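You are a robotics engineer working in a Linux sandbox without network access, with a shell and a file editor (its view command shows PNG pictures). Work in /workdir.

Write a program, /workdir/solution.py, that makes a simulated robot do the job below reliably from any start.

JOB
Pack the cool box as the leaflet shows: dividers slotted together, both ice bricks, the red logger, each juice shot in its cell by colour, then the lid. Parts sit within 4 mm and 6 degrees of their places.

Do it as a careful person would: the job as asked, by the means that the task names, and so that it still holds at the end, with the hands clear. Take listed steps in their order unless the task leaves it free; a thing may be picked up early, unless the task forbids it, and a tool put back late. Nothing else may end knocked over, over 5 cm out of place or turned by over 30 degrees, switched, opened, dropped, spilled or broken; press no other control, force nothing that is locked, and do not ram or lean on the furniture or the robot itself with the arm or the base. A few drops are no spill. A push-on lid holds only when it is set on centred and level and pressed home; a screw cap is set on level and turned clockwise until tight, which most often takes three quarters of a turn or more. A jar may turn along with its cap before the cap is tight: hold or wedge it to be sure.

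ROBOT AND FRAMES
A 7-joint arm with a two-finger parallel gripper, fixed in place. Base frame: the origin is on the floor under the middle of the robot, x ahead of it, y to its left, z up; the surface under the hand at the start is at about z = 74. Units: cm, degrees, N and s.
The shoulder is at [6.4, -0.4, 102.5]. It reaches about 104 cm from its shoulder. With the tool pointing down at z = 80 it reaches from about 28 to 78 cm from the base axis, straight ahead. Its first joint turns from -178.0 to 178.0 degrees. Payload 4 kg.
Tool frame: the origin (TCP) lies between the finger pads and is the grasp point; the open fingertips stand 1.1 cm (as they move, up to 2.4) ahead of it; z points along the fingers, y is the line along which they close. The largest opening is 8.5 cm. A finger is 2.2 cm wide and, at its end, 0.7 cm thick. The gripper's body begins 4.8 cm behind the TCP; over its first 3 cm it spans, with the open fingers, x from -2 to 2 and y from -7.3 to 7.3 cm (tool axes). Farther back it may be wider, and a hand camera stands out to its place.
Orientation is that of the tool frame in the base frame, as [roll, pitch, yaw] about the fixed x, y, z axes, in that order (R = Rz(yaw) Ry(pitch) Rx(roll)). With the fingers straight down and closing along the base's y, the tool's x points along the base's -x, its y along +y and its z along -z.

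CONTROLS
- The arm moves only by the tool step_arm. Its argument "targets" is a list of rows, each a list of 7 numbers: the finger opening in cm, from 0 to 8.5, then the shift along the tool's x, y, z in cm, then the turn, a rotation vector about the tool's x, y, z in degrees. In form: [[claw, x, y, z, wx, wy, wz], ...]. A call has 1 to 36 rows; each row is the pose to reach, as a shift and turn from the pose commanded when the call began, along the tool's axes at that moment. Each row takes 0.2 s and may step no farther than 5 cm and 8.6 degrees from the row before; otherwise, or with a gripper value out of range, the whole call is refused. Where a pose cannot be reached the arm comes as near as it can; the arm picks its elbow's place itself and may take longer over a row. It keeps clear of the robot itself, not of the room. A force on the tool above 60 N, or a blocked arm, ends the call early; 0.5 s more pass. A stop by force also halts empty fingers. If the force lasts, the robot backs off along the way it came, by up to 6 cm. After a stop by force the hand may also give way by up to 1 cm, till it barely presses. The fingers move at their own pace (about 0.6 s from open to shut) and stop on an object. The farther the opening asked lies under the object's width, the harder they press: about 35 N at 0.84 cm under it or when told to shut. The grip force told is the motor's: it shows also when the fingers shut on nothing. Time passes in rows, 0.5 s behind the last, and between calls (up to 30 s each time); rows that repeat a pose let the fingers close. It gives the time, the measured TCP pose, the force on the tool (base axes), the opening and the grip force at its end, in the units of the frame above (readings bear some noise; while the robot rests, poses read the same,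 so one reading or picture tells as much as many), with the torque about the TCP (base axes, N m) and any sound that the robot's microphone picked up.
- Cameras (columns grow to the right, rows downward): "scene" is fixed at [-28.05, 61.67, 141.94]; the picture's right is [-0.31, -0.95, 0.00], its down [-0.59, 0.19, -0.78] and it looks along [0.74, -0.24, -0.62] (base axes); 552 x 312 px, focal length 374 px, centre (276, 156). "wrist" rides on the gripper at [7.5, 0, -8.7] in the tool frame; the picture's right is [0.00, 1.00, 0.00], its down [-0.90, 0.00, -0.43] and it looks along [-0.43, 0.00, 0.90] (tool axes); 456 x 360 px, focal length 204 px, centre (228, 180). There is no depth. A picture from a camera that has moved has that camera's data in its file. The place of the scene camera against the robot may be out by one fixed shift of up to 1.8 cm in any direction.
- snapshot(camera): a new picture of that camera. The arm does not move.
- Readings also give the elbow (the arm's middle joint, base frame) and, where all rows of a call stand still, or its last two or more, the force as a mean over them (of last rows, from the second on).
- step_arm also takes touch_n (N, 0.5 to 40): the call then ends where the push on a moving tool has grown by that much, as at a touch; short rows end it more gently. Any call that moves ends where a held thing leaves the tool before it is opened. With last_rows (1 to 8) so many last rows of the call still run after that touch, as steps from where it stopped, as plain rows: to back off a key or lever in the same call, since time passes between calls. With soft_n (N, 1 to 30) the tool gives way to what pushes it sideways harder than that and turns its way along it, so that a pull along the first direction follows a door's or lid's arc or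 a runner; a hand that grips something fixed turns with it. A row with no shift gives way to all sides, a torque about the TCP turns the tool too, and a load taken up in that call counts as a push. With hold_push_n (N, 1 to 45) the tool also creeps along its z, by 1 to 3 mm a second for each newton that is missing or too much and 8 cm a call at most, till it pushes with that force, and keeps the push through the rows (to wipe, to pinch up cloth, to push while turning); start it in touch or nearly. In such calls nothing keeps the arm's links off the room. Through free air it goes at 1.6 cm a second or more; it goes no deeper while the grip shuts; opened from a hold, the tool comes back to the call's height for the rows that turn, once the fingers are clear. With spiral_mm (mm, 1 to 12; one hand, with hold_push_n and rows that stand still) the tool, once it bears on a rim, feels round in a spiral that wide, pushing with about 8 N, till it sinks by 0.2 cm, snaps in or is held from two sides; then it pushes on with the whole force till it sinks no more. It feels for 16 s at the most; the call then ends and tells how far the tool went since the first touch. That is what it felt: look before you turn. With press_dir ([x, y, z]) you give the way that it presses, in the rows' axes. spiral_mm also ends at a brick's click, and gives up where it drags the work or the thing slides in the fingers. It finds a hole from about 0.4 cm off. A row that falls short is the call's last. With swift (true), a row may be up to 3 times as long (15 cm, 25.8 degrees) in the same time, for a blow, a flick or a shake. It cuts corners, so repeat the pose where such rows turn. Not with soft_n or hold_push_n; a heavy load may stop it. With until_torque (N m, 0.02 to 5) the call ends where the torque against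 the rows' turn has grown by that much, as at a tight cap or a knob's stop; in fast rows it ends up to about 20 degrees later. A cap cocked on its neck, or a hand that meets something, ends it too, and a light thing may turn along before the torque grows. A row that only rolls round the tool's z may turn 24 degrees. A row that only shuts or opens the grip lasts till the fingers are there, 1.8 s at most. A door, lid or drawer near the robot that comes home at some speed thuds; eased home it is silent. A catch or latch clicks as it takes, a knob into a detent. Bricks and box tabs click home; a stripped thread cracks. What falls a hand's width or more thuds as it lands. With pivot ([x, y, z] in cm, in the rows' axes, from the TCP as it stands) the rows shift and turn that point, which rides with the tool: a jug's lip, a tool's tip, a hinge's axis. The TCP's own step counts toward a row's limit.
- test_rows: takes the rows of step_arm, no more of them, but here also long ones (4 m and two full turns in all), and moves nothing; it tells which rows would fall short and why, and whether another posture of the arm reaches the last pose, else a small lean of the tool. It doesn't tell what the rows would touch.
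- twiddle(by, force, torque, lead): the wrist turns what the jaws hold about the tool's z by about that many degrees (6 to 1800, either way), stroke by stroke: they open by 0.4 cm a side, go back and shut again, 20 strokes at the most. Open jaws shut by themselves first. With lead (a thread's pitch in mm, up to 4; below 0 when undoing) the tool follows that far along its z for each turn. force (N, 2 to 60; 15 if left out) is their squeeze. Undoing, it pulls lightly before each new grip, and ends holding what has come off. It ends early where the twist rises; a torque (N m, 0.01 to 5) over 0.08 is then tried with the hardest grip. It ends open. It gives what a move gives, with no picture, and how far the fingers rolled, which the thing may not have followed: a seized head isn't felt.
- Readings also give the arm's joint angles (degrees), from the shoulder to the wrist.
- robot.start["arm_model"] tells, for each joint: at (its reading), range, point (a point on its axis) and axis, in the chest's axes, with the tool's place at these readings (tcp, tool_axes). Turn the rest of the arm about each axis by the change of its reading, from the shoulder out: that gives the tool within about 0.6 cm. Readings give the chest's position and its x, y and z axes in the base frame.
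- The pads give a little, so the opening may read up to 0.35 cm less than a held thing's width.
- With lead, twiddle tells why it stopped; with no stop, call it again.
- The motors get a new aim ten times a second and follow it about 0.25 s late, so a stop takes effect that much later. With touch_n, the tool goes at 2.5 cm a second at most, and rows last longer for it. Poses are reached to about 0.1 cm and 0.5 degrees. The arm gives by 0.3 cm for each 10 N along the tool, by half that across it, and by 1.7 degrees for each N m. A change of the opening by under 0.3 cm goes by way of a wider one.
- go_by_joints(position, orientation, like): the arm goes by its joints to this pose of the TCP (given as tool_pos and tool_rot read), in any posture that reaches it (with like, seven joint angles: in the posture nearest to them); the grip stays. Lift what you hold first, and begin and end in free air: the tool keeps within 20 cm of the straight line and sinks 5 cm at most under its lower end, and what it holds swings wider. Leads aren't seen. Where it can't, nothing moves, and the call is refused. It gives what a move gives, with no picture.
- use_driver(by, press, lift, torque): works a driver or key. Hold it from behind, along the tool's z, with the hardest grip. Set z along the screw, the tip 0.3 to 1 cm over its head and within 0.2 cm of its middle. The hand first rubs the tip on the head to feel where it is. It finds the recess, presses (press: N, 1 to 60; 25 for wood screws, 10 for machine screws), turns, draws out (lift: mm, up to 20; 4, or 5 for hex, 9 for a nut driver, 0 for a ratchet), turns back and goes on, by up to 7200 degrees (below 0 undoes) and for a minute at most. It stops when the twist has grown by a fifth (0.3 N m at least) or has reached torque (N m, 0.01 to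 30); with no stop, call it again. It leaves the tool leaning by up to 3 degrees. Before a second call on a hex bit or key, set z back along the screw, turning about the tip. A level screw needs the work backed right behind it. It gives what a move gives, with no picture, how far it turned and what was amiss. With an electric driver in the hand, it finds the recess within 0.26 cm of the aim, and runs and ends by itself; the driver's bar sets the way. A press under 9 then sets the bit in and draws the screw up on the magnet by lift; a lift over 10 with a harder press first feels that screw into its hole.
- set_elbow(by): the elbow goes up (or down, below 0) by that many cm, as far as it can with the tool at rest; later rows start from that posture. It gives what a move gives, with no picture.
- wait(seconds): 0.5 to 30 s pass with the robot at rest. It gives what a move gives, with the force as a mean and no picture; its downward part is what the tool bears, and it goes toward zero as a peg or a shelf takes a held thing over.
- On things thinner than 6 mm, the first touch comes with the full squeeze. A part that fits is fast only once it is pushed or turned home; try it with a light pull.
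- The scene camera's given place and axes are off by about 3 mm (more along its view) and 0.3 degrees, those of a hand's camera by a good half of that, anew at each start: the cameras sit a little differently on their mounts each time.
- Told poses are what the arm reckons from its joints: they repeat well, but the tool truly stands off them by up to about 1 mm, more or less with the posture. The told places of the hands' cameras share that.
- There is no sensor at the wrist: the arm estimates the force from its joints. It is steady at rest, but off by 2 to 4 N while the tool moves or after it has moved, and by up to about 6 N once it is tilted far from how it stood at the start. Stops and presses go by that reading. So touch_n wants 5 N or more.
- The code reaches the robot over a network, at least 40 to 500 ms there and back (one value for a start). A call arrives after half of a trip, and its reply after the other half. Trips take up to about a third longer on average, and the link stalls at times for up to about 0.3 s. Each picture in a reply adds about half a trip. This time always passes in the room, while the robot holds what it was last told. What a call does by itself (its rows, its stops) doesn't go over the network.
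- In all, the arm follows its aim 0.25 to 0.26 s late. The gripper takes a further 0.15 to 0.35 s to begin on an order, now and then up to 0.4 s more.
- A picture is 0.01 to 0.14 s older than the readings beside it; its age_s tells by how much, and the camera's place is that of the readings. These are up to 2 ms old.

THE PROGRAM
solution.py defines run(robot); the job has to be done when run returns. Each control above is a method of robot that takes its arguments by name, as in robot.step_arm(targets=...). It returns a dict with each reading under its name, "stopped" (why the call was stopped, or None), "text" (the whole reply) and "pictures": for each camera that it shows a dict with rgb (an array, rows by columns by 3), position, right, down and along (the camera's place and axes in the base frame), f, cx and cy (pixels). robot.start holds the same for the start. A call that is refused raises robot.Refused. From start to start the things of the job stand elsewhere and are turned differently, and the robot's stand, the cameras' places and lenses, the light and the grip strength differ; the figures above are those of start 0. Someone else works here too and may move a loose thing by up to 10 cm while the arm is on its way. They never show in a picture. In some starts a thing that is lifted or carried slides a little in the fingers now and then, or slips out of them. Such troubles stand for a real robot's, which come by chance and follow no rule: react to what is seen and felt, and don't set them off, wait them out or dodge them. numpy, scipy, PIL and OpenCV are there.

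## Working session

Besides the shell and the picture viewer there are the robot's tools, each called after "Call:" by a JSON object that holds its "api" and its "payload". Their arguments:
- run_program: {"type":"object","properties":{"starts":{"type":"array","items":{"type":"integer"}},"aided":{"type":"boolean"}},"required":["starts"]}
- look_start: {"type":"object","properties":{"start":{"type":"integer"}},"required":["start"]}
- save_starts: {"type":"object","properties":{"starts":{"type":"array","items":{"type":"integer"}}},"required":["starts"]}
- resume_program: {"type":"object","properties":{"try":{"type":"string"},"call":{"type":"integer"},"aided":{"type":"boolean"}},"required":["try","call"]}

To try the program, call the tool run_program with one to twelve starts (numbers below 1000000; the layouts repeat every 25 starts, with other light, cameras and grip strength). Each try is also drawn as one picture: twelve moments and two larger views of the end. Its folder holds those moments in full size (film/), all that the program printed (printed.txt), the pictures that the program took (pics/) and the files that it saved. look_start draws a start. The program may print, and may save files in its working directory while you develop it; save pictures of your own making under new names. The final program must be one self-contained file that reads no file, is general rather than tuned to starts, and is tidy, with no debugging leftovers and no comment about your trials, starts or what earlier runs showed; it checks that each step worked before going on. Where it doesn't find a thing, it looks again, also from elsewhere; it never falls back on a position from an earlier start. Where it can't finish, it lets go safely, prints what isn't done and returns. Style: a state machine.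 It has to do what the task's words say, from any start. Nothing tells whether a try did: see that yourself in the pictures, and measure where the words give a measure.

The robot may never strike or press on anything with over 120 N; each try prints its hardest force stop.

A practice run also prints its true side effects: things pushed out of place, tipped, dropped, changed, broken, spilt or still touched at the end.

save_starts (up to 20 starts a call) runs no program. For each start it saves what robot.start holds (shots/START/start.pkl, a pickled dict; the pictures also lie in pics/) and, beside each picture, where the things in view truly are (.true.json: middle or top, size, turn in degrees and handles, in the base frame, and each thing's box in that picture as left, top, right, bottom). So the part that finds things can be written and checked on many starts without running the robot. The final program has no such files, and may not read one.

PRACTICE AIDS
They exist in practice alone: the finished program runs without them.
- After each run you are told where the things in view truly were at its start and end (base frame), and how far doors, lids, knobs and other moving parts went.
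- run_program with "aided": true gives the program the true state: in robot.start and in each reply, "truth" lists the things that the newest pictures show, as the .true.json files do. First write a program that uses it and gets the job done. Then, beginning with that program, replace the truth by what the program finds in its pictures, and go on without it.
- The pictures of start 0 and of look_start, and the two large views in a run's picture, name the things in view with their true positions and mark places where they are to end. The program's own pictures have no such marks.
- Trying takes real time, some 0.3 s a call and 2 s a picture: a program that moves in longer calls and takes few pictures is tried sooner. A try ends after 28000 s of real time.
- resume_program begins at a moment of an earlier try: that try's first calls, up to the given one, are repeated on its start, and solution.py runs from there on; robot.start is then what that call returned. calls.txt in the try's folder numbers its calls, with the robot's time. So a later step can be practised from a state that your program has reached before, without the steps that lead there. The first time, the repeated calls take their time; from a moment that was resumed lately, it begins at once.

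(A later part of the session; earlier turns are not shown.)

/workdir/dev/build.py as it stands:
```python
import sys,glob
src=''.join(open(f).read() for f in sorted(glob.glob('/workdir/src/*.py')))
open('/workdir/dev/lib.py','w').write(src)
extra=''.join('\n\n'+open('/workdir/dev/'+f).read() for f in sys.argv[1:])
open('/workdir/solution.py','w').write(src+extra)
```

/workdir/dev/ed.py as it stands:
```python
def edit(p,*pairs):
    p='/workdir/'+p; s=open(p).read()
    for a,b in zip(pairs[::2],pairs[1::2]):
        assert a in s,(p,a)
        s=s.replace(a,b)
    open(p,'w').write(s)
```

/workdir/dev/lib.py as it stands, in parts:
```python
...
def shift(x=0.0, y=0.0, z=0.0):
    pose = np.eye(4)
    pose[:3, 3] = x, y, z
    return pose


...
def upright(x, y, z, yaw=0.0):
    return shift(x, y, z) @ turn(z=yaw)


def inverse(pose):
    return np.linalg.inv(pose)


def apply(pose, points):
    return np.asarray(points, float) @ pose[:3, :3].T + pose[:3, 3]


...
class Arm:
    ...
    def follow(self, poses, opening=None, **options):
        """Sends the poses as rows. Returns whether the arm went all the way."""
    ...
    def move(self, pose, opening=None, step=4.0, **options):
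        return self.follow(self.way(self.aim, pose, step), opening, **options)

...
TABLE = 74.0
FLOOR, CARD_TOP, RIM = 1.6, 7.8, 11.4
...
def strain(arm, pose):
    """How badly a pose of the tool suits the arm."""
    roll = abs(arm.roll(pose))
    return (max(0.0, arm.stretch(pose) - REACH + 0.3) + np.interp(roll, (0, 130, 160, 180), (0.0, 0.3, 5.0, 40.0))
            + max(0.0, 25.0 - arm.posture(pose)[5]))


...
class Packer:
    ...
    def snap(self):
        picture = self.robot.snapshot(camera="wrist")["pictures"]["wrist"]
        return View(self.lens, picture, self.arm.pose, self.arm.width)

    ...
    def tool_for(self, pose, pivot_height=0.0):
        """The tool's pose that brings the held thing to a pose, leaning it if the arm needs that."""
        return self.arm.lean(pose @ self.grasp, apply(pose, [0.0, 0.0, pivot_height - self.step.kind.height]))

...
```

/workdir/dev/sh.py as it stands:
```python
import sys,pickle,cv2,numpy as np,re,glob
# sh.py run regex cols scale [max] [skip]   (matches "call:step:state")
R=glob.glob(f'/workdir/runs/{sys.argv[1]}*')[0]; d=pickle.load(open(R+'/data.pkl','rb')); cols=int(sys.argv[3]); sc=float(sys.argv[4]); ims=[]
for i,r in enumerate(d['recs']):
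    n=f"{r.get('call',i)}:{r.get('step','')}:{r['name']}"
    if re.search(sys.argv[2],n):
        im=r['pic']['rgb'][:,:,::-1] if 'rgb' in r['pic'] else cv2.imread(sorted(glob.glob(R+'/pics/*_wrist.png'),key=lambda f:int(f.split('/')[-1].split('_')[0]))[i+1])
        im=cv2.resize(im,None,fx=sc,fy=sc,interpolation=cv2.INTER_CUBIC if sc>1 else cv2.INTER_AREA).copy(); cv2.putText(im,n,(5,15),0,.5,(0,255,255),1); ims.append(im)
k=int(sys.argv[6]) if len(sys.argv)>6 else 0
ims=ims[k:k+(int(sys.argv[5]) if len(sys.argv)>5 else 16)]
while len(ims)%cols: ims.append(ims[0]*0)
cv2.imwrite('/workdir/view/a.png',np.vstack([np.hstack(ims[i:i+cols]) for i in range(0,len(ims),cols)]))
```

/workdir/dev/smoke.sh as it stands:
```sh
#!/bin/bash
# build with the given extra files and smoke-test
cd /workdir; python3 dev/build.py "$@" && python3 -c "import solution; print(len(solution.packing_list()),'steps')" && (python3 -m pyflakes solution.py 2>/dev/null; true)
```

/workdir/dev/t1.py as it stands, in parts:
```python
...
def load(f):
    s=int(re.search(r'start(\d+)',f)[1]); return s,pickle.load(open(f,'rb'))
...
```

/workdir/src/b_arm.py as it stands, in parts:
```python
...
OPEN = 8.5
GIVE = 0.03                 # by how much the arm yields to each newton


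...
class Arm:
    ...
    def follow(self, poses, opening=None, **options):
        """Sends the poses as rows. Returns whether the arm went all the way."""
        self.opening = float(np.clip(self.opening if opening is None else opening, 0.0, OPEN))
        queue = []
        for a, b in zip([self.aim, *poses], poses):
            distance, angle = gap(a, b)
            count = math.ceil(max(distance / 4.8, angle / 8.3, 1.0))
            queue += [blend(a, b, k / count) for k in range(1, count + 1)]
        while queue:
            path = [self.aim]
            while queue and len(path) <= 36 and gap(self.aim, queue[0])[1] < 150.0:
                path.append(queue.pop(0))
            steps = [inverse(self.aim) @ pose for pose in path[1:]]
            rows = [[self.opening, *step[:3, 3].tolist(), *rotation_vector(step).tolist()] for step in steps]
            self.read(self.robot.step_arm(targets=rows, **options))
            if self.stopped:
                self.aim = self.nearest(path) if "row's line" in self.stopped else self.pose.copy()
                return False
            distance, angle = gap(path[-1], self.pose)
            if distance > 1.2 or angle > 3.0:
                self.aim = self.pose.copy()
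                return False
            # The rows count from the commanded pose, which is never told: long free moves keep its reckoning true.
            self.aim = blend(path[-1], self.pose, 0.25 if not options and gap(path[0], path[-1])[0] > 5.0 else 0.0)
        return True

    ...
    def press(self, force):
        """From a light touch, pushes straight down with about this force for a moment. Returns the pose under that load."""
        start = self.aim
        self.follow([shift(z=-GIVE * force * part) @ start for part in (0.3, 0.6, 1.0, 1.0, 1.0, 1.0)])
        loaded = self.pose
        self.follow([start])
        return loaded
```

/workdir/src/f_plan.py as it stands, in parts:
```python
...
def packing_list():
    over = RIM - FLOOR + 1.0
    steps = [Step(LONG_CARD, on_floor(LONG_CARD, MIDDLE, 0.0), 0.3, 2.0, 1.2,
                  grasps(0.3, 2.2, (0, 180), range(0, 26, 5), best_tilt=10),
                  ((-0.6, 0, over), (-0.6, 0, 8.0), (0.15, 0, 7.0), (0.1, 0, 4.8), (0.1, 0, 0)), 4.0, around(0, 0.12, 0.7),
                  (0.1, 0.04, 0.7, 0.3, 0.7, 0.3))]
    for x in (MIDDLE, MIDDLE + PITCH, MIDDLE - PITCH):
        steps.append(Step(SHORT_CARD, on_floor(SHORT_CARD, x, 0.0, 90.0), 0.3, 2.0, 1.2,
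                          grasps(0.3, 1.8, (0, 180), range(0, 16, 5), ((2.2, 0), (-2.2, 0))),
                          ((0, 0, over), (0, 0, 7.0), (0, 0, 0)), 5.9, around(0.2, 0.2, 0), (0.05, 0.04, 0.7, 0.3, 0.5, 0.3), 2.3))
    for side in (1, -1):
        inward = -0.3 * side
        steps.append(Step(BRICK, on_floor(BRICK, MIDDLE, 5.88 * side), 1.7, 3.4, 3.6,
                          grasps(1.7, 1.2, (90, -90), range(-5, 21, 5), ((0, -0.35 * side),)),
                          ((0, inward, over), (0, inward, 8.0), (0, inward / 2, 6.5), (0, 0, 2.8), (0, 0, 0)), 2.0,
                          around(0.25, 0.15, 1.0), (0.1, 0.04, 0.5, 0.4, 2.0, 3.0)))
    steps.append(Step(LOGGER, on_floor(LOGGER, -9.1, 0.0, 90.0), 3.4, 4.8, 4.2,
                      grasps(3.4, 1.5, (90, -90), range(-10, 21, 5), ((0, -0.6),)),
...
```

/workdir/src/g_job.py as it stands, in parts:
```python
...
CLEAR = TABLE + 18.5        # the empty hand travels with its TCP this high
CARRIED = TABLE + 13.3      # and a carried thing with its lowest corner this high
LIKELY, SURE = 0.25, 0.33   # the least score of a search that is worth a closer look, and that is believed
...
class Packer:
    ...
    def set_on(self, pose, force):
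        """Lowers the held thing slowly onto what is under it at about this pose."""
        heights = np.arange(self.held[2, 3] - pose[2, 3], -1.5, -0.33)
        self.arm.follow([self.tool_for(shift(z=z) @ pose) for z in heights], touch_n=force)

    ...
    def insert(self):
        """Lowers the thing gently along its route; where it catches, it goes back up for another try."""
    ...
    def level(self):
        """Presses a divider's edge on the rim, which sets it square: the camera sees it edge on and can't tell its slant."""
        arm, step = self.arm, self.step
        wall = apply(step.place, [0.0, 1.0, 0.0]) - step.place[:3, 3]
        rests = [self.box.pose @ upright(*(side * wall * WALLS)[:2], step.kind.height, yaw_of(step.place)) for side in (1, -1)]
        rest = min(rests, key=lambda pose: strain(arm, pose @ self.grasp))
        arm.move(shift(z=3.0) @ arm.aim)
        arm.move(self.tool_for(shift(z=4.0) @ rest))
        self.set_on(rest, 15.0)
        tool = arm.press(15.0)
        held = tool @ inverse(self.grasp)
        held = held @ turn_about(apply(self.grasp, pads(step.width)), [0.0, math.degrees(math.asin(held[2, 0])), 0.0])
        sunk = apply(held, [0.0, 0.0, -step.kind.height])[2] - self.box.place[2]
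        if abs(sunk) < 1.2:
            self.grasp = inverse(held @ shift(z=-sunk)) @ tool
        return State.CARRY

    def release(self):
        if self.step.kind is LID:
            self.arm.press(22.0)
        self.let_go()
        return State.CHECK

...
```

```bash
cd /workdir/runs; sed -n '/^ALIGN 0/,/call 135/p' 021_start1/log.txt | grep -v "search .* *[0-9]\]  *0\.\|search [lipog]" | cut -c1-135 | head -120
```

```text
ALIGN 0 long divider call 27 t 71.7
      fit long divi 0.84 d[ 0.07 -0.01 -0.13][ 0.02 -0.73  0.04] err[-0.09  0.04 -0.19] yaw-0.5 tilt0.8/0
      fit long divi 0.85 d[ 0.02 -0.02 -0.15][ 0.02 -1.64  0.03] err[-0.09  0.04 -0.2 ] yaw-0.5 tilt1.8/0
      fit cool box 0.99 d[-0.02  0.02 -0.  ][ 0.   -0.    0.09] err[-0.07 -0.01 -0.  ] yaw0.4 tilt0.0/0
    slide [-0.09 -0.03  0.06] -0.2
    held err[-0.09  0.04 -0.19] yaw-0.5 tilt0.8/0 w 0.26
INSERT 0 long divider call 28 t 71.7
    call 33 stopped in row 11: the force on the tool changed by as much  [ 0.3 -1.2  1. ] 0.26 
    left 2.66 [-0.4 -1.2  0. ] lean 0.1
LEVEL 0 long divider call 34 t 83.1
    call 37 stopped in row 17: the force on the tool changed by as much  [-1.2 -0.5  1.9] 0.26 
CARRY 0 long divider call 39 t 92.4
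ALIGN 0 long divider call 40 t 94.8
      fit long divi 0.84 d[-0.02  0.02 -0.14][-0.03 -0.51 -0.02] err[-0.13  0.04 -0.12] yaw0.4 tilt0.8/0
      fit long divi 0.83 d[-0.08  0.02 -0.16][-0.03 -1.45 -0.02] err[-0.14  0.04 -0.14] yaw0.4 tilt1.7/0
      fit cool box 0.99 d[-0.03  0.3  -0.  ][-0.   -0.   -1.67] err[-0.05  0.06 -0.  ] yaw-0.2 tilt0.0/0
    slide [-0.06 -0.02  0.07] -0.8
    held err[-0.13  0.04 -0.13] yaw0.4 tilt0.8/0 w 0.26
INSERT 0 long divider call 41 t 94.8
    call 46 stopped in row 10: the force on the tool changed by as much  [ 0.6 -0.3  1.4] 0.26 
    left 2.68 [ 0.  -0.6 -0.3] lean 0.1
LEVEL 0 long divider call 47 t 106.2
    call 50 stopped in row 17: the force on the tool changed by as much  [-0.3 -0.3  1.3] 0.26 
CARRY 0 long divider call 52 t 115.6
ALIGN 0 long divider call 53 t 118.0
      fit long divi 0.87 d[-0.04 -0.01 -0.14][ 0.02 -0.69 -0.03] err[-0.05  0.08 -0.12] yaw-0.2 tilt0.8/0
      fit long divi 0.87 d[-0.09 -0.01 -0.15][ 0.02 -1.43 -0.03] err[-0.05  0.08 -0.13] yaw-0.2 tilt1.5/0
      fit cool box 0.99 d[-0.08  0.21 -0.  ][-0.   -0.   -1.17] err[-0.02 -0.02 -0.  ] yaw-0.4 tilt0.0/0
    slide [0.08 0.05 0.12] -2.0
    held err[-0.05  0.08 -0.12] yaw-0.2 tilt0.8/0 w 0.26
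INSERT 0 long divider call 54 t 118.0
    left -0.02 [-1.3  0.2  2. ] lean 0.1
RELEASE 0 long divider call 59 t 128.9
CHECK 0 long divider call 61 t 132.0
      fit cool box 0.98 d[ 0.08 -0.04 -0.  ][ 0.    0.   -0.11] err[-0.14  0.02 -0.  ] yaw-0.5 tilt0.0/0
      fit long divi 0.52 d[-0.11  0.1  -0.25][-0.   -0.   -0.72] err[-0.15 -0.01 -0.25] yaw-0.8 tilt0.0/0
    seen 0 [-0.03  0.01 -0.25] -0.2
    placed err[ 0.02 -0.03  0.  ] yaw0.0 tilt0.0/0
CHOOSE 1 short divider call 66 t 137.3
LOCATE 1 short divider call 66 t 137.3
AIM 1 short divider call 68 t 141.7
      fit short div 0.54 d[ 0.18 -0.06 -0.  ][ 0.   -0.   -2.25] err[-0.1  -0.05 -0.  ] yaw-1.0 tilt0.0/0
      fit short div 0.56 d[-0.03 -0.    0.  ][ 0.   -0.    0.02] err[-0.13 -0.05 -0.  ] yaw-1.0 tilt0.0/0
PICK 1 short divider call 72 t 148.1
    width 0.26 tilt 0 roll 53 lean 0.1
CARRY 1 short divider call 75 t 154.0
ALIGN 1 short divider call 76 t 159.0
      fit short div 0.51 d[ 0.    0.01 -1.35][-0.01 -0.02 -0.03] err[-0.06  0.04 -1.16] yaw-0.4 tilt0.1/3
      fit short div 0.65 d[ 0.03  0.18 -0.25][-0.1  -0.12  1.92] err[-0.02  0.2  -0.06] yaw1.5 tilt0.2/3
      fit cool box 0.73 d[-0.02 -0.09 -0.  ][-0.   -0.   -0.09] err[-0.16 -0.07 -0.  ] yaw-0.6 tilt0.0/0
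      search cool box 0.64[38.96 47.7 ]
      fit cool box 0.84 d[-0.15  0.1  -0.  ][-0.   -0.   -0.66] err[-0.13 -0.07 -0.  ] yaw-0.6 tilt0.0/0
    slide [ 0.04  0.07 -0.19] 3.0
    held err[-0.04 -0.06 -1.16] yaw-0.4 tilt0.1/3 w 0.26
INSERT 1 short divider call 77 t 159.0
    call 80 stopped in row 19: the force on the tool changed by as much  [ 0.2 -1.   1.1] 0.26 
    left 1.90 [ 0.2 -1.   1.1] lean 0.2
RELEASE 1 short divider call 80 t 168.5
CHECK 1 short divider call 82 t 171.2
      fit cool box 0.97 d[-0.01  0.1  -0.  ][0.  0.  0.1] err[-0.07 -0.05 -0.  ] yaw-0.5 tilt0.0/0
      search short div
      search short div
      search short div 0.24[38.49 46.7 ]
      search short div 0.31[37.65 47.18]
      search short div
      search short div 0.09[39.09 47.18]
      fit cool box 1.00 d[ 0.02 -0.01 -0.  ][-0.   -0.   -0.12] err[-0.05 -0.06 -0.  ] yaw-0.6 tilt0.0/0
      search short div 0.15[37.74 47.29]
      search short div 0.20[38.7  46.81]
      search short div 0.26[37.5  46.81]
      search short div
      search short div
      search short div 0.20[37.98 46.09]
    seen 1 [-34.57  -1.54  -0.8 ] 0.6
    placed err[-0.09 -1.3  -2.9 ] yaw0.0 tilt0.0/11
SURVEY 1 short divider call 91 t 183.2
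      search cool box 0.82[39.01 47.6 ]
      fit cool box 1.00 d[ 0.19 -0.07 -0.  ][ 0.   0.  -0.3] err[ 0.07  0.08 -0.  ] yaw-0.6 tilt0.0/0
CHOOSE 1 short divider call 103 t 205.3
LOCATE 1 short divider call 103 t 205.3
AIM 1 short divider call 105 t 217.5
      fit short div 0.60 d[-0.24 -0.01  0.  ][0.   0.   1.12] err[-0.1   0.12  0.  ] yaw0.2 tilt0.0/0
      fit short div 0.78 d[-0.01 -0.    0.  ][-0.    0.   -0.03] err[-0.11  0.12  0.  ] yaw0.1 tilt0.0/0
PICK 1 short divider call 109 t 224.1
    width 0.26 tilt 0 roll 65 lean 0.0
CARRY 1 short divider call 112 t 230.4
ALIGN 1 short divider call 113 t 235.0
      fit short div 0.94 d[-0.05 -0.02 -0.72][-0.09 -0.18  0.03] err[-0.3   0.05 -0.43] yaw-0.5 tilt0.2/3
      fit short div 0.94 d[-0.05 -0.02 -0.7 ][-0.24 -0.41  0.01] err[-0.29  0.04 -0.41] yaw-0.5 tilt0.5/3
      fit cool box 0.72 d[-0.03 -0.04 -0.  ][-0.   -0.    0.03] err[-0.1  -0.12 -0.  ] yaw-0.6 tilt0.0/0
      search cool box 0.78[39.18 47.71]
      fit cool box 0.72 d[-0.03 -0.04 -0.  ][-0.   -0.   -0.66] err[-0.1  -0.12 -0.  ] yaw-0.6 tilt0.0/0
    slide [-0.15 -0.03 -0.29] 3.0
    held err[-0.05 -0.3  -0.43] yaw-0.5 tilt0.2/3 w 0.26
INSERT 1 short divider call 114 t 235.0
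    call 116 stopped in row 10: the force on the tool changed by as much  [-1.6  0.4  1.5] 0.26 
    left 8.78 [-0.7 -0.6 -0.4] lean 0.1
LEVEL 1 short divider call 117 t 240.5
    call 120 stopped in row 17: the force on the tool changed by as much  [ 0.1 -0.8  0.5] 0.26 
CARRY 1 short divider call 122 t 249.9
ALIGN 1 short divider call 123 t 252.6
      fit short div 0.79 d[-0.05 -0.04  2.01][ 0.26  0.12 -0.06] err[-0.22 -0.03  1.97] yaw-0.6 tilt0.2/0
      fit short div 0.82 d[-0.16 -0.04  2.02][ 0.29 -1.   -0.18] err[-0.23 -0.03  1.98] yaw-0.8 tilt1.3/0
      fit cool box 0.74 d[ 0.   -0.09 -0.  ][-0.   -0.   -0.21] err[-0.09 -0.07 -0.  ] yaw0.2 tilt0.0/0
      search cool box 0.76[38.92 47.76]
      fit cool box 0.74 d[-0.09  0.1  -0.  ][-0.   -0.   -0.66] err[-0.02 -0.07 -0.  ] yaw0.2 tilt0.0/0
    slide [ 0.14 -0.06  0.02] 0.0
    held err[ 0.03 -0.22  1.96] yaw-0.6 tilt0.2/0 w 0.26
INSERT 1 short divider call 124 t 252.6
    call 126 stopped in row 4: the force on the tool changed by as much a [-1.   0.3  1.9] 0.26 
    left 11.05 [-1.1  0.2  2.4] lean 0.4
LEVEL 1 short divider call 127 t 257.0
    call 130 stopped in row 12: the force on the tool changed by as much  [-1.  -0.2  0.7] 0.26 
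CARRY 1 short divider call 132 t 265.1
    call 133  [-4.  -3.2 15.2] 0.33 
ALIGN 1 short divider call 133 t 267.4
      fit short div 0.80 d[-0.14  0.04  1.12][-0.4  -0.39  0.06] err[-0.23  0.06  3.  ] yaw0.3 tilt0.9/4
      fit short div 0.94 d[-0.14  0.03  0.45][-1.14  0.52 -0.3 ] err[-0.32 -0.02  2.33] yaw-0.0 tilt1.3/4
      fit cool box 0.30 d[ 0.21  0.   -0.  ][-0.   -0.    2.47] err[ 9.16 -0.07 -0.  ] yaw-0.3 tilt0.0/0
      search cool box 0.32[44.35 54.56]
```

```bash
cd /workdir/runs; sed -n '/^ALIGN 0/,/^ALIGN 1/p' 021_start2/log.txt | cut -c1-135 | head -100; cd ../dev; python3 sh.py 021_start2 ':1:(locate|aim)' 3 1 9
```

```text
ALIGN 0 long divider call 26 t 68.0
      fit long divi 0.97 d[0.   0.01 0.  ][-0.01  0.39  0.  ] err[ 0.05  0.02 -0.08] yaw0.0 tilt0.5/0
      fit long divi 0.97 d[ 0.03  0.01 -0.  ][-0.1   0.88 -0.  ] err[ 0.05  0.02 -0.08] yaw-0.0 tilt1.0/0
      fit cool box 1.00 d[ 0.02  0.01 -0.  ][ 0.    0.   -0.04] err[ 0.03  0.02 -0.  ] yaw0.1 tilt0.0/0
    slide [ 0.03 -0.12  0.08] -0.1
    held err[ 0.05  0.02 -0.08] yaw0.0 tilt0.5/0 w 0.29
INSERT 0 long divider call 27 t 68.0
    call 31 stopped in row 7: the force on the tool changed by as much a [-0.2  1.1  0.1] 0.29 
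    left 5.85 [ 0.3  0.  -0.9] lean 0.1
LEVEL 0 long divider call 32 t 77.3
    call 35 stopped in row 17: the force on the tool changed by as much  [ 0.1 -0.6  1.2] 0.29 
CARRY 0 long divider call 37 t 87.3
ALIGN 0 long divider call 38 t 89.9
      fit long divi 0.97 d[ 0.02  0.01 -0.19][-0.01  0.5  -0.01] err[ 0.05  0.08 -0.16] yaw0.0 tilt0.5/0
      fit long divi 0.97 d[ 0.03  0.01 -0.11][-0.13  1.17 -0.02] err[ 0.02  0.07 -0.08] yaw0.0 tilt1.2/0
      fit cool box 0.99 d[ 0.   -0.01 -0.  ][0.   0.   0.03] err[ 0.03  0.01 -0.  ] yaw0.1 tilt0.0/0
    slide [-0.03 -0.04 -0.07] -1.2
    held err[ 0.05  0.08 -0.16] yaw0.0 tilt0.5/0 w 0.29
INSERT 0 long divider call 39 t 89.9
    call 44 stopped in row 6: the force on the tool changed by as much a [0.  0.2 0.4] 0.29 
    left 4.05 [ 0.9  0.7 -0.5] lean 0.0
LEVEL 0 long divider call 45 t 101.3
    call 48  [-0.2 -1.4 12.2] 0.29 
    call 49  [-1.1 -1.8 16.6] 0.29 
    call 50  [-1.  -2.2 27.4] 0.32 
CARRY 0 long divider call 50 t 110.9
CARRY 0 long divider call 51 t 113.7
ALIGN 0 long divider call 52 t 115.8
      fit long divi 0.97 d[-0.02 -0.01 -0.04][-0.1   0.35 -0.05] err[-0.01  0.03 -0.07] yaw-0.1 tilt0.1/1
      fit long divi 0.97 d[ 0.03 -0.01 -0.05][ 0.02  1.04 -0.06] err[-0.    0.03 -0.07] yaw-0.1 tilt0.6/1
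      fit cool box 1.00 d[ 0.23 -0.45 -0.  ][0.   0.   2.17] err[ 0.08  0.06 -0.  ] yaw0.3 tilt0.0/0
    slide [0.   0.04 0.12] -1.8
    held err[-0.    0.03 -0.07] yaw-0.1 tilt0.1/1 w 0.29
INSERT 0 long divider call 53 t 115.8
    left 0.13 [1.8 1.1 2.7] lean 0.2
RELEASE 0 long divider call 58 t 127.5
CHECK 0 long divider call 60 t 130.8
      fit cool box 0.99 d[ 0.16  0.01 -0.  ][-0.    0.    0.07] err[ 0.01  0.02 -0.  ] yaw0.4 tilt0.0/0
      search long divi 0.56[52.95 52.44]
      search long divi 0.14[52.83 52.56]
      search long divi 0.19[52.83 51.6 ]
      search long divi 0.16[52.95 51.36]
      search long divi 0.09[52.35 53.28]
      search long divi 0.10[53.79 51.36]
      fit long divi 0.82 d[-0.16 -0.02 -0.2 ][ 0.  -0.   0.6] err[-0.02  0.04 -0.2 ] yaw0.3 tilt0.0/0
    seen 0 [ 0.01 -0.03 -0.2 ] -0.1
    placed err[-0.04  0.05  0.  ] yaw0.0 tilt0.0/0
CHOOSE 1 short divider call 65 t 136.4
LOCATE 1 short divider call 65 t 136.4
      search short div 0.81[15.59 64.98] 0.75[18.31 67.38] 0.14[25.19 60.18]
AIM 1 short divider call 67 t 141.7
      fit short div 0.96 d[ 0.05  0.06 -0.  ][-0.    0.   -0.71] err[ 0.03 -0.07 -0.  ] yaw0.1 tilt0.0/0
      fit short div 0.98 d[ 0.02  0.01 -0.  ][-0. -0.  0.] err[ 0.05 -0.06 -0.  ] yaw0.1 tilt0.0/0
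PICK 1 short divider call 71 t 148.8
    width 0.29 tilt 0 roll 53 lean 0.3
CARRY 1 short divider call 74 t 155.1
    call 75 stopped in row 7: the held thing left the tool; the commande [-0.5  0.7  0. ] 0.0 
LOCATE 1 short divider call 75 t 157.2
      search short div 0.69[15.35 64.65] 0.39[21.91 63.69] 0.26[20.15 70.25]
      search short div 0.82[15.35 64.65] 0.73[26.07 59.37] 0.29[16.47 68.17]
AIM 1 short divider call 81 t 165.0
      fit short div 0.75 d[-0.06  0.06 -0.  ][-0.   -0.   -0.51] err[ 0.15  0.2  -0.  ] yaw0.3 tilt0.0/4
      fit short div 0.91 d[ 0.01 -0.   -0.  ][-0.   -0.   -0.01] err[ 0.16  0.19 -0.  ] yaw0.3 tilt0.0/4
PICK 1 short divider call 85 t 172.3
    width 0.29 tilt 0 roll 52 lean 0.1
CARRY 1 short divider call 88 t 178.6
    call 89 stopped in row 9: the held thing left the tool; the commande [ 1.1 -0.5  0.8] 0.0 
LOCATE 1 short divider call 89 t 181.1
      search short div 0.85[14.56 64.88] 0.70[25.92 59.28] 0.29[15.2  68.56]
AIM 1 short divider call 91 t 184.1
      fit short div 0.81 d[-0.04  0.   -0.  ][0.   0.   0.01] err[ 0.05  0.25 -0.  ] yaw-0.2 tilt0.0/5
      fit short div 0.89 d[ 0.02  0.01 -0.  ][-0.   -0.    0.07] err[ 0.07  0.26 -0.  ] yaw-0.1 tilt0.0/5
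PICK 1 short divider call 95 t 191.4
    width 0.29 tilt 0 roll 52 lean 0.4
CARRY 1 short divider call 98 t 197.8
ALIGN 1 short divider call 99 t 203.3
```

View /workdir/view/a.png

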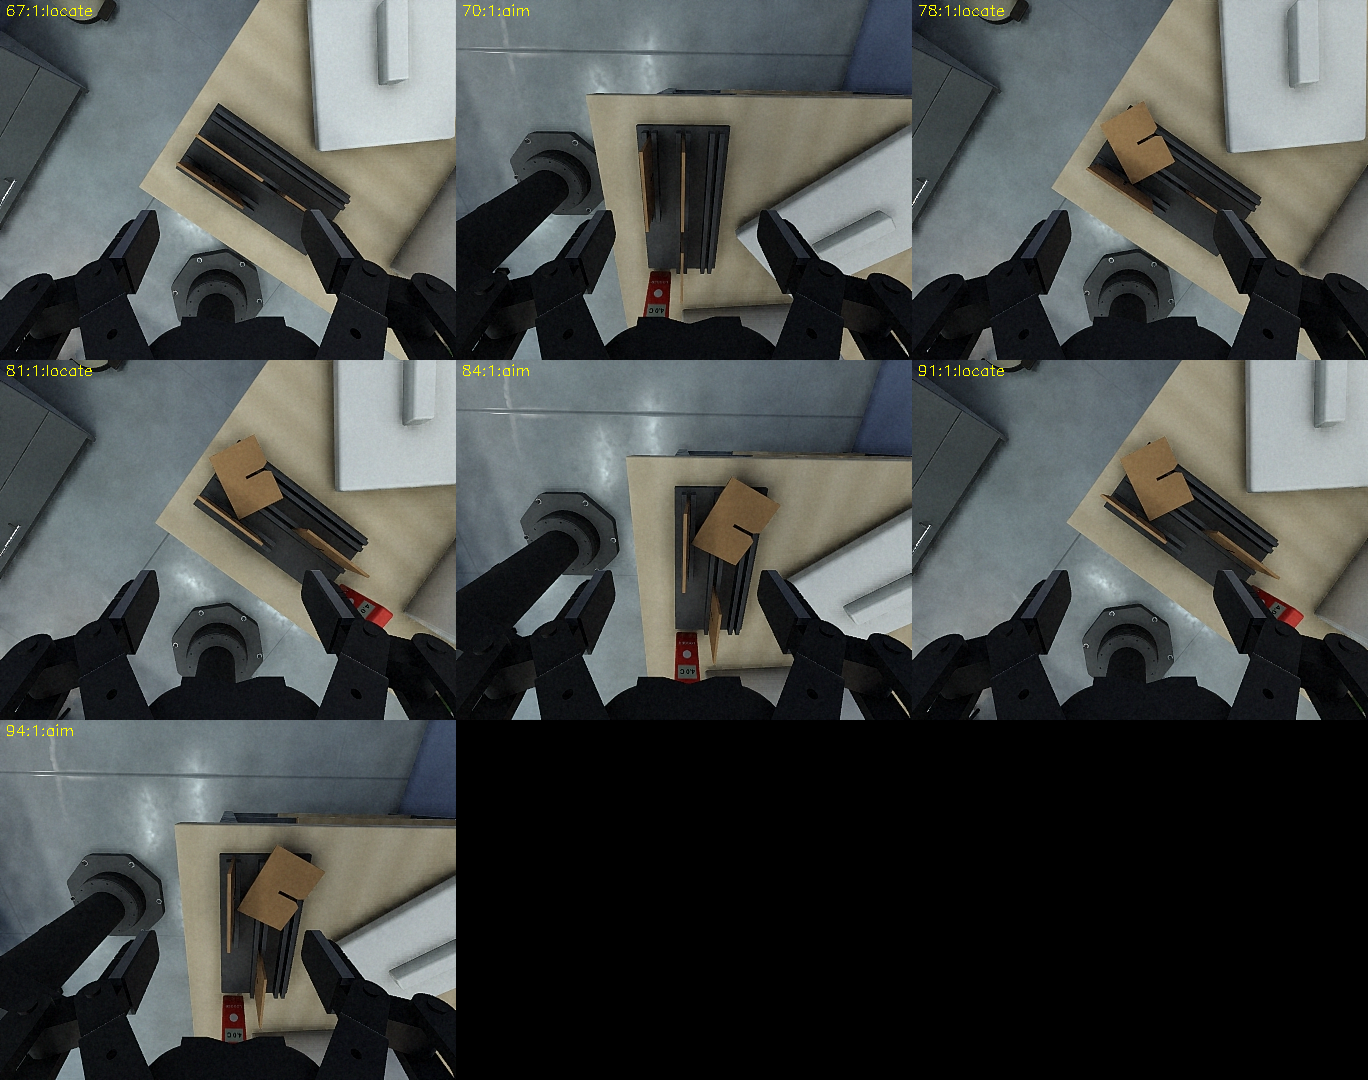

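```bash
cd /workdir; cat > dev/inj2.py <<'E'
RESUME=('021_start2',45)
def inject(p,state,k,S):
    arm,step=p.arm,p.step
    def show(txt):
        p.snap(); T=S['truth']; B=[u for u in T if 'cool box' in u['name']][0]; C=[u for u in T if 'long' in u['name']][0]
        print(txt,'est',apply(inverse(p.box.pose)@p.held,[0,0,-6.2]),'true',apply(inverse(p.box.pose),C['centre'])-[0,0,3.1],C['tilt'],'box',apply(inverse(p.box.pose),B['centre']),B['tilt'],B['yaw'],arm.force)
    rests = [p.box.pose @ upright(0,side*7.8, step.kind.height, 0) for side in (1, -1)]
    rest = min(rests, key=lambda pose: strain(arm, pose @ p.grasp))
    arm.move(shift(z=3.0) @ arm.aim); arm.move(p.tool_for(shift(z=3.0) @ rest))
    for z in (.5,.1,-.1,-.3,-.5,-.7,-.9,-.5,-.1,.5):
        arm.move(p.tool_for(shift(z=z)@rest),step=.4); arm.follow([arm.aim]*3); show(z)
    raise SystemExit
E
dev/smoke.sh log.py inj2.py; sed -i 's/    raise SystemExit/    return State.FINISH/' dev/inj2.py; dev/smoke.sh log.py inj2.py
```

```text
16 steps
16 steps
```

Call:
{"api": "resume_program", "payload": {"try": "021_start2", "call": 45, "aided": true}}

```text
start 2: the program ran to its end; ended at 137 s after 33 calls; force stops 0; side effects: divider long is still touched; picture: runs/022_start2/film.png
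truly, at the start (base frame, cm): white cool box middle [51.4, 51.3, 79.7], turned 48.0 degrees; white foam lid middle [39.2, 77.0, 76.1], turned 85.0 degrees; long card divider middle [24.8, 65.8, 77.9], turned -45.0 degrees; short card divider middle [18.2, 67.3, 77.9], turned -45.0 degrees; short card divider middle [26.3, 59.3, 77.9], turned -45.0 degrees; short card divider middle [15.7, 64.8, 77.9], turned -45.0 degrees; red temperature logger middle [29.1, 51.6, 78.1], turned -136.0 degrees; blue ice brick middle [70.7, 35.1, 78.8], turned -45.0 degrees; blue ice brick middle [75.0, 39.3, 78.8], turned -45.0 degrees; orange juice shot middle [63.5, 31.8, 78.6], turned -45.0 degrees; green juice shot middle [44.0, 32.4, 78.2], turned -84.0 degrees; green juice shot middle [67.5, 27.9, 78.6], turned 29.0 degrees; orange juice shot middle [56.3, 18.5, 78.2], turned 72.0 degrees; purple juice shot middle [58.4, 26.7, 78.6], turned 103.0 degrees; orange juice shot middle [62.4, 22.8, 78.6], turned 140.0 degrees; orange juice shot middle [59.5, 35.8, 78.6], turned 177.0 degrees
truly, at the end (base frame, cm): white cool box middle [51.6, 50.8, 79.7], turned 50.0 degrees; white foam lid middle [39.2, 77.0, 76.1], turned 85.0 degrees; long card divider middle [57.2, 46.0, 102.8], turned -132.0 degrees; short card divider middle [18.2, 67.3, 77.9], turned -45.0 degrees; short card divider middle [26.3, 59.3, 77.9], turned -45.0 degrees; short card divider middle [15.7, 64.8, 77.9], turned -45.0 degrees; red temperature logger middle [29.1, 51.6, 78.1], turned -136.0 degrees; blue ice brick middle [70.7, 35.1, 78.8], turned -45.0 degrees; blue ice brick middle [75.0, 39.3, 78.8], turned -45.0 degrees; orange juice shot middle [63.5, 31.8, 78.6], turned -45.0 degrees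; green juice shot middle [44.0, 32.4, 78.2], turned -84.0 degrees; green juice shot middle [67.5, 27.9, 78.6], turned 29.0 degrees; orange juice shot middle [56.3, 18.5, 78.2], turned 72.0 degrees; purple juice shot middle [58.4, 26.7, 78.6], turned 103.0 degrees; orange juice shot middle [62.4, 22.8, 78.6], turned 140.0 degrees; orange juice shot middle [59.5, 35.8, 78.6], turned 177.0 degrees
0.5 est [ 0.13 -7.84  0.92] true [-0.11 -7.86  1.1 ] 7 box [-0.46 -0.13 -5.4 ] 1 49.0 [-0.9 -0.8  5.2]
0.1 est [ 0.14 -7.83  0.49] true [-0.11 -7.86  0.7 ] 4 box [-0.33 -0.27 -5.3 ] 2 49.0 [-0.2 -1.   4.5]
-0.1 est [ 0.15 -7.82  0.32] true [-0.03 -7.8   0.5 ] 3 box [-0.33 -0.27 -5.5 ] 1 49.0 [ 0.  -1.4  3.5]
-0.3 est [ 0.17 -7.84  0.1 ] true [ 0.04 -7.87  0.3 ] 2 box [-0.34 -0.42 -5.5 ] 1 50.0 [-0.8 -1.2  3.9]
-0.5 est [ 0.19 -7.84 -0.1 ] true [ 0.04 -7.87  0.1 ] 1 box [-0.34 -0.42 -5.6 ] 0 50.0 [-1.6 -0.4  5.4]
-0.7 est [ 0.17 -7.87 -0.21] true [ 0.04 -7.87  0.  ] 0 box [-0.34 -0.42 -5.7 ] 0 50.0 [-1.4 -1.   5.1]
-0.9 est [ 0.22 -7.84 -0.24] true [ 0.04 -7.87  0.  ] 0 box [-0.27 -0.49 -5.7 ] 0 50.0 [-1.3 -0.7  6.9]
-0.5 est [ 0.23 -7.83 -0.23] true [ 0.04 -7.87  0.  ] 0 box [-0.27 -0.49 -5.7 ] 0 50.0 [-0.7 -0.2  2.7]
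-0.1 est [ 0.01 -7.79 -0.1 ] true [-0.11 -7.86  0.1 ] 1 box [-0.27 -0.49 -5.7 ] 0 50.0 [ 0.9  0.  -0.1]
0.5 est [ 0.07 -7.79  0.49] true [-0.03 -7.8   0.7 ] 1 box [-0.27 -0.49 -5.7 ] 0 50.0 [ 0.8 -0.3 -0.3]
Not done: long divider, short divider, short divider, short divider, ice brick, ice brick, logger, purple juice shot, orange juice shot, orange juice shot, purple juice shot, orange juice shot, green juice shot, green juice shot, orange juice shot, lid
notes | t 136.5 calls 78 fmax 7
```

```bash
cd /workdir; python3 - <<'E'
import sys; sys.path.insert(0,'dev')
from ed import edit
edit('src/b_arm.py',
'''            if distance > 1.2 or angle > 3.0:
''','''            if max(distance, angle / 3.0) > 1.0 + 0.15 * np.linalg.norm(self.force):
''',
'''        """From a light touch, pushes straight down with about this force for a moment. Returns the pose under that load."""
        start = self.aim
        self.follow([shift(z=-GIVE * force * part) @ start for part in (0.3, 0.6, 1.0, 1.0, 1.0, 1.0)])
''','''        """From a touch, pushes straight down with about this force for a moment. Returns the pose under that load."""
        start = self.aim
        for depth in np.arange(0.4, 3.0, 0.4):
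            if not self.follow([shift(z=-depth) @ start] * 3) or self.force[2] > force:
                break
''',
'''GIVE = 0.03                 # by how much the arm yields to each newton
''','')
edit('src/f_plan.py',
'over = RIM - FLOOR + 1.0','over = RIM - FLOOR + 2.0',
'((-0.6, 0, over), (-0.6, 0, 8.0), (0.15, 0, 7.0), (0.1, 0, 4.8), (0.1, 0, 0))','((-0.6, 0, over), (-0.6, 0, 8.6), (0.15, 0, 7.4), (0.1, 0, 4.8), (0.1, 0, 0))',
'(0.1, 0.04, 0.7, 0.3, 0.7, 0.3))]','(0.2, 0.04, 0.7, 0.3, 0.0, 0.3))]',
'(0.05, 0.04, 0.7, 0.3, 0.5, 0.3), 2.3))','(0.3, 0.03, 0.0, 0.2, 0.0, 0.2), 2.3))',
)
edit('src/g_job.py','CARRIED = TABLE + 13.3 ','CARRIED = TABLE + 14.6 ',
'''        self.set_on(rest, 15.0)
        tool = arm.press(15.0)
''','''        self.set_on(rest, 12.0)
        tool = arm.press(10.0)
''','if abs(sunk) < 1.2:','if abs(sunk) < 2.0:','self.arm.press(22.0)','self.arm.press(20.0)')
E
dev/smoke.sh log.py
```

```text
16 steps
```

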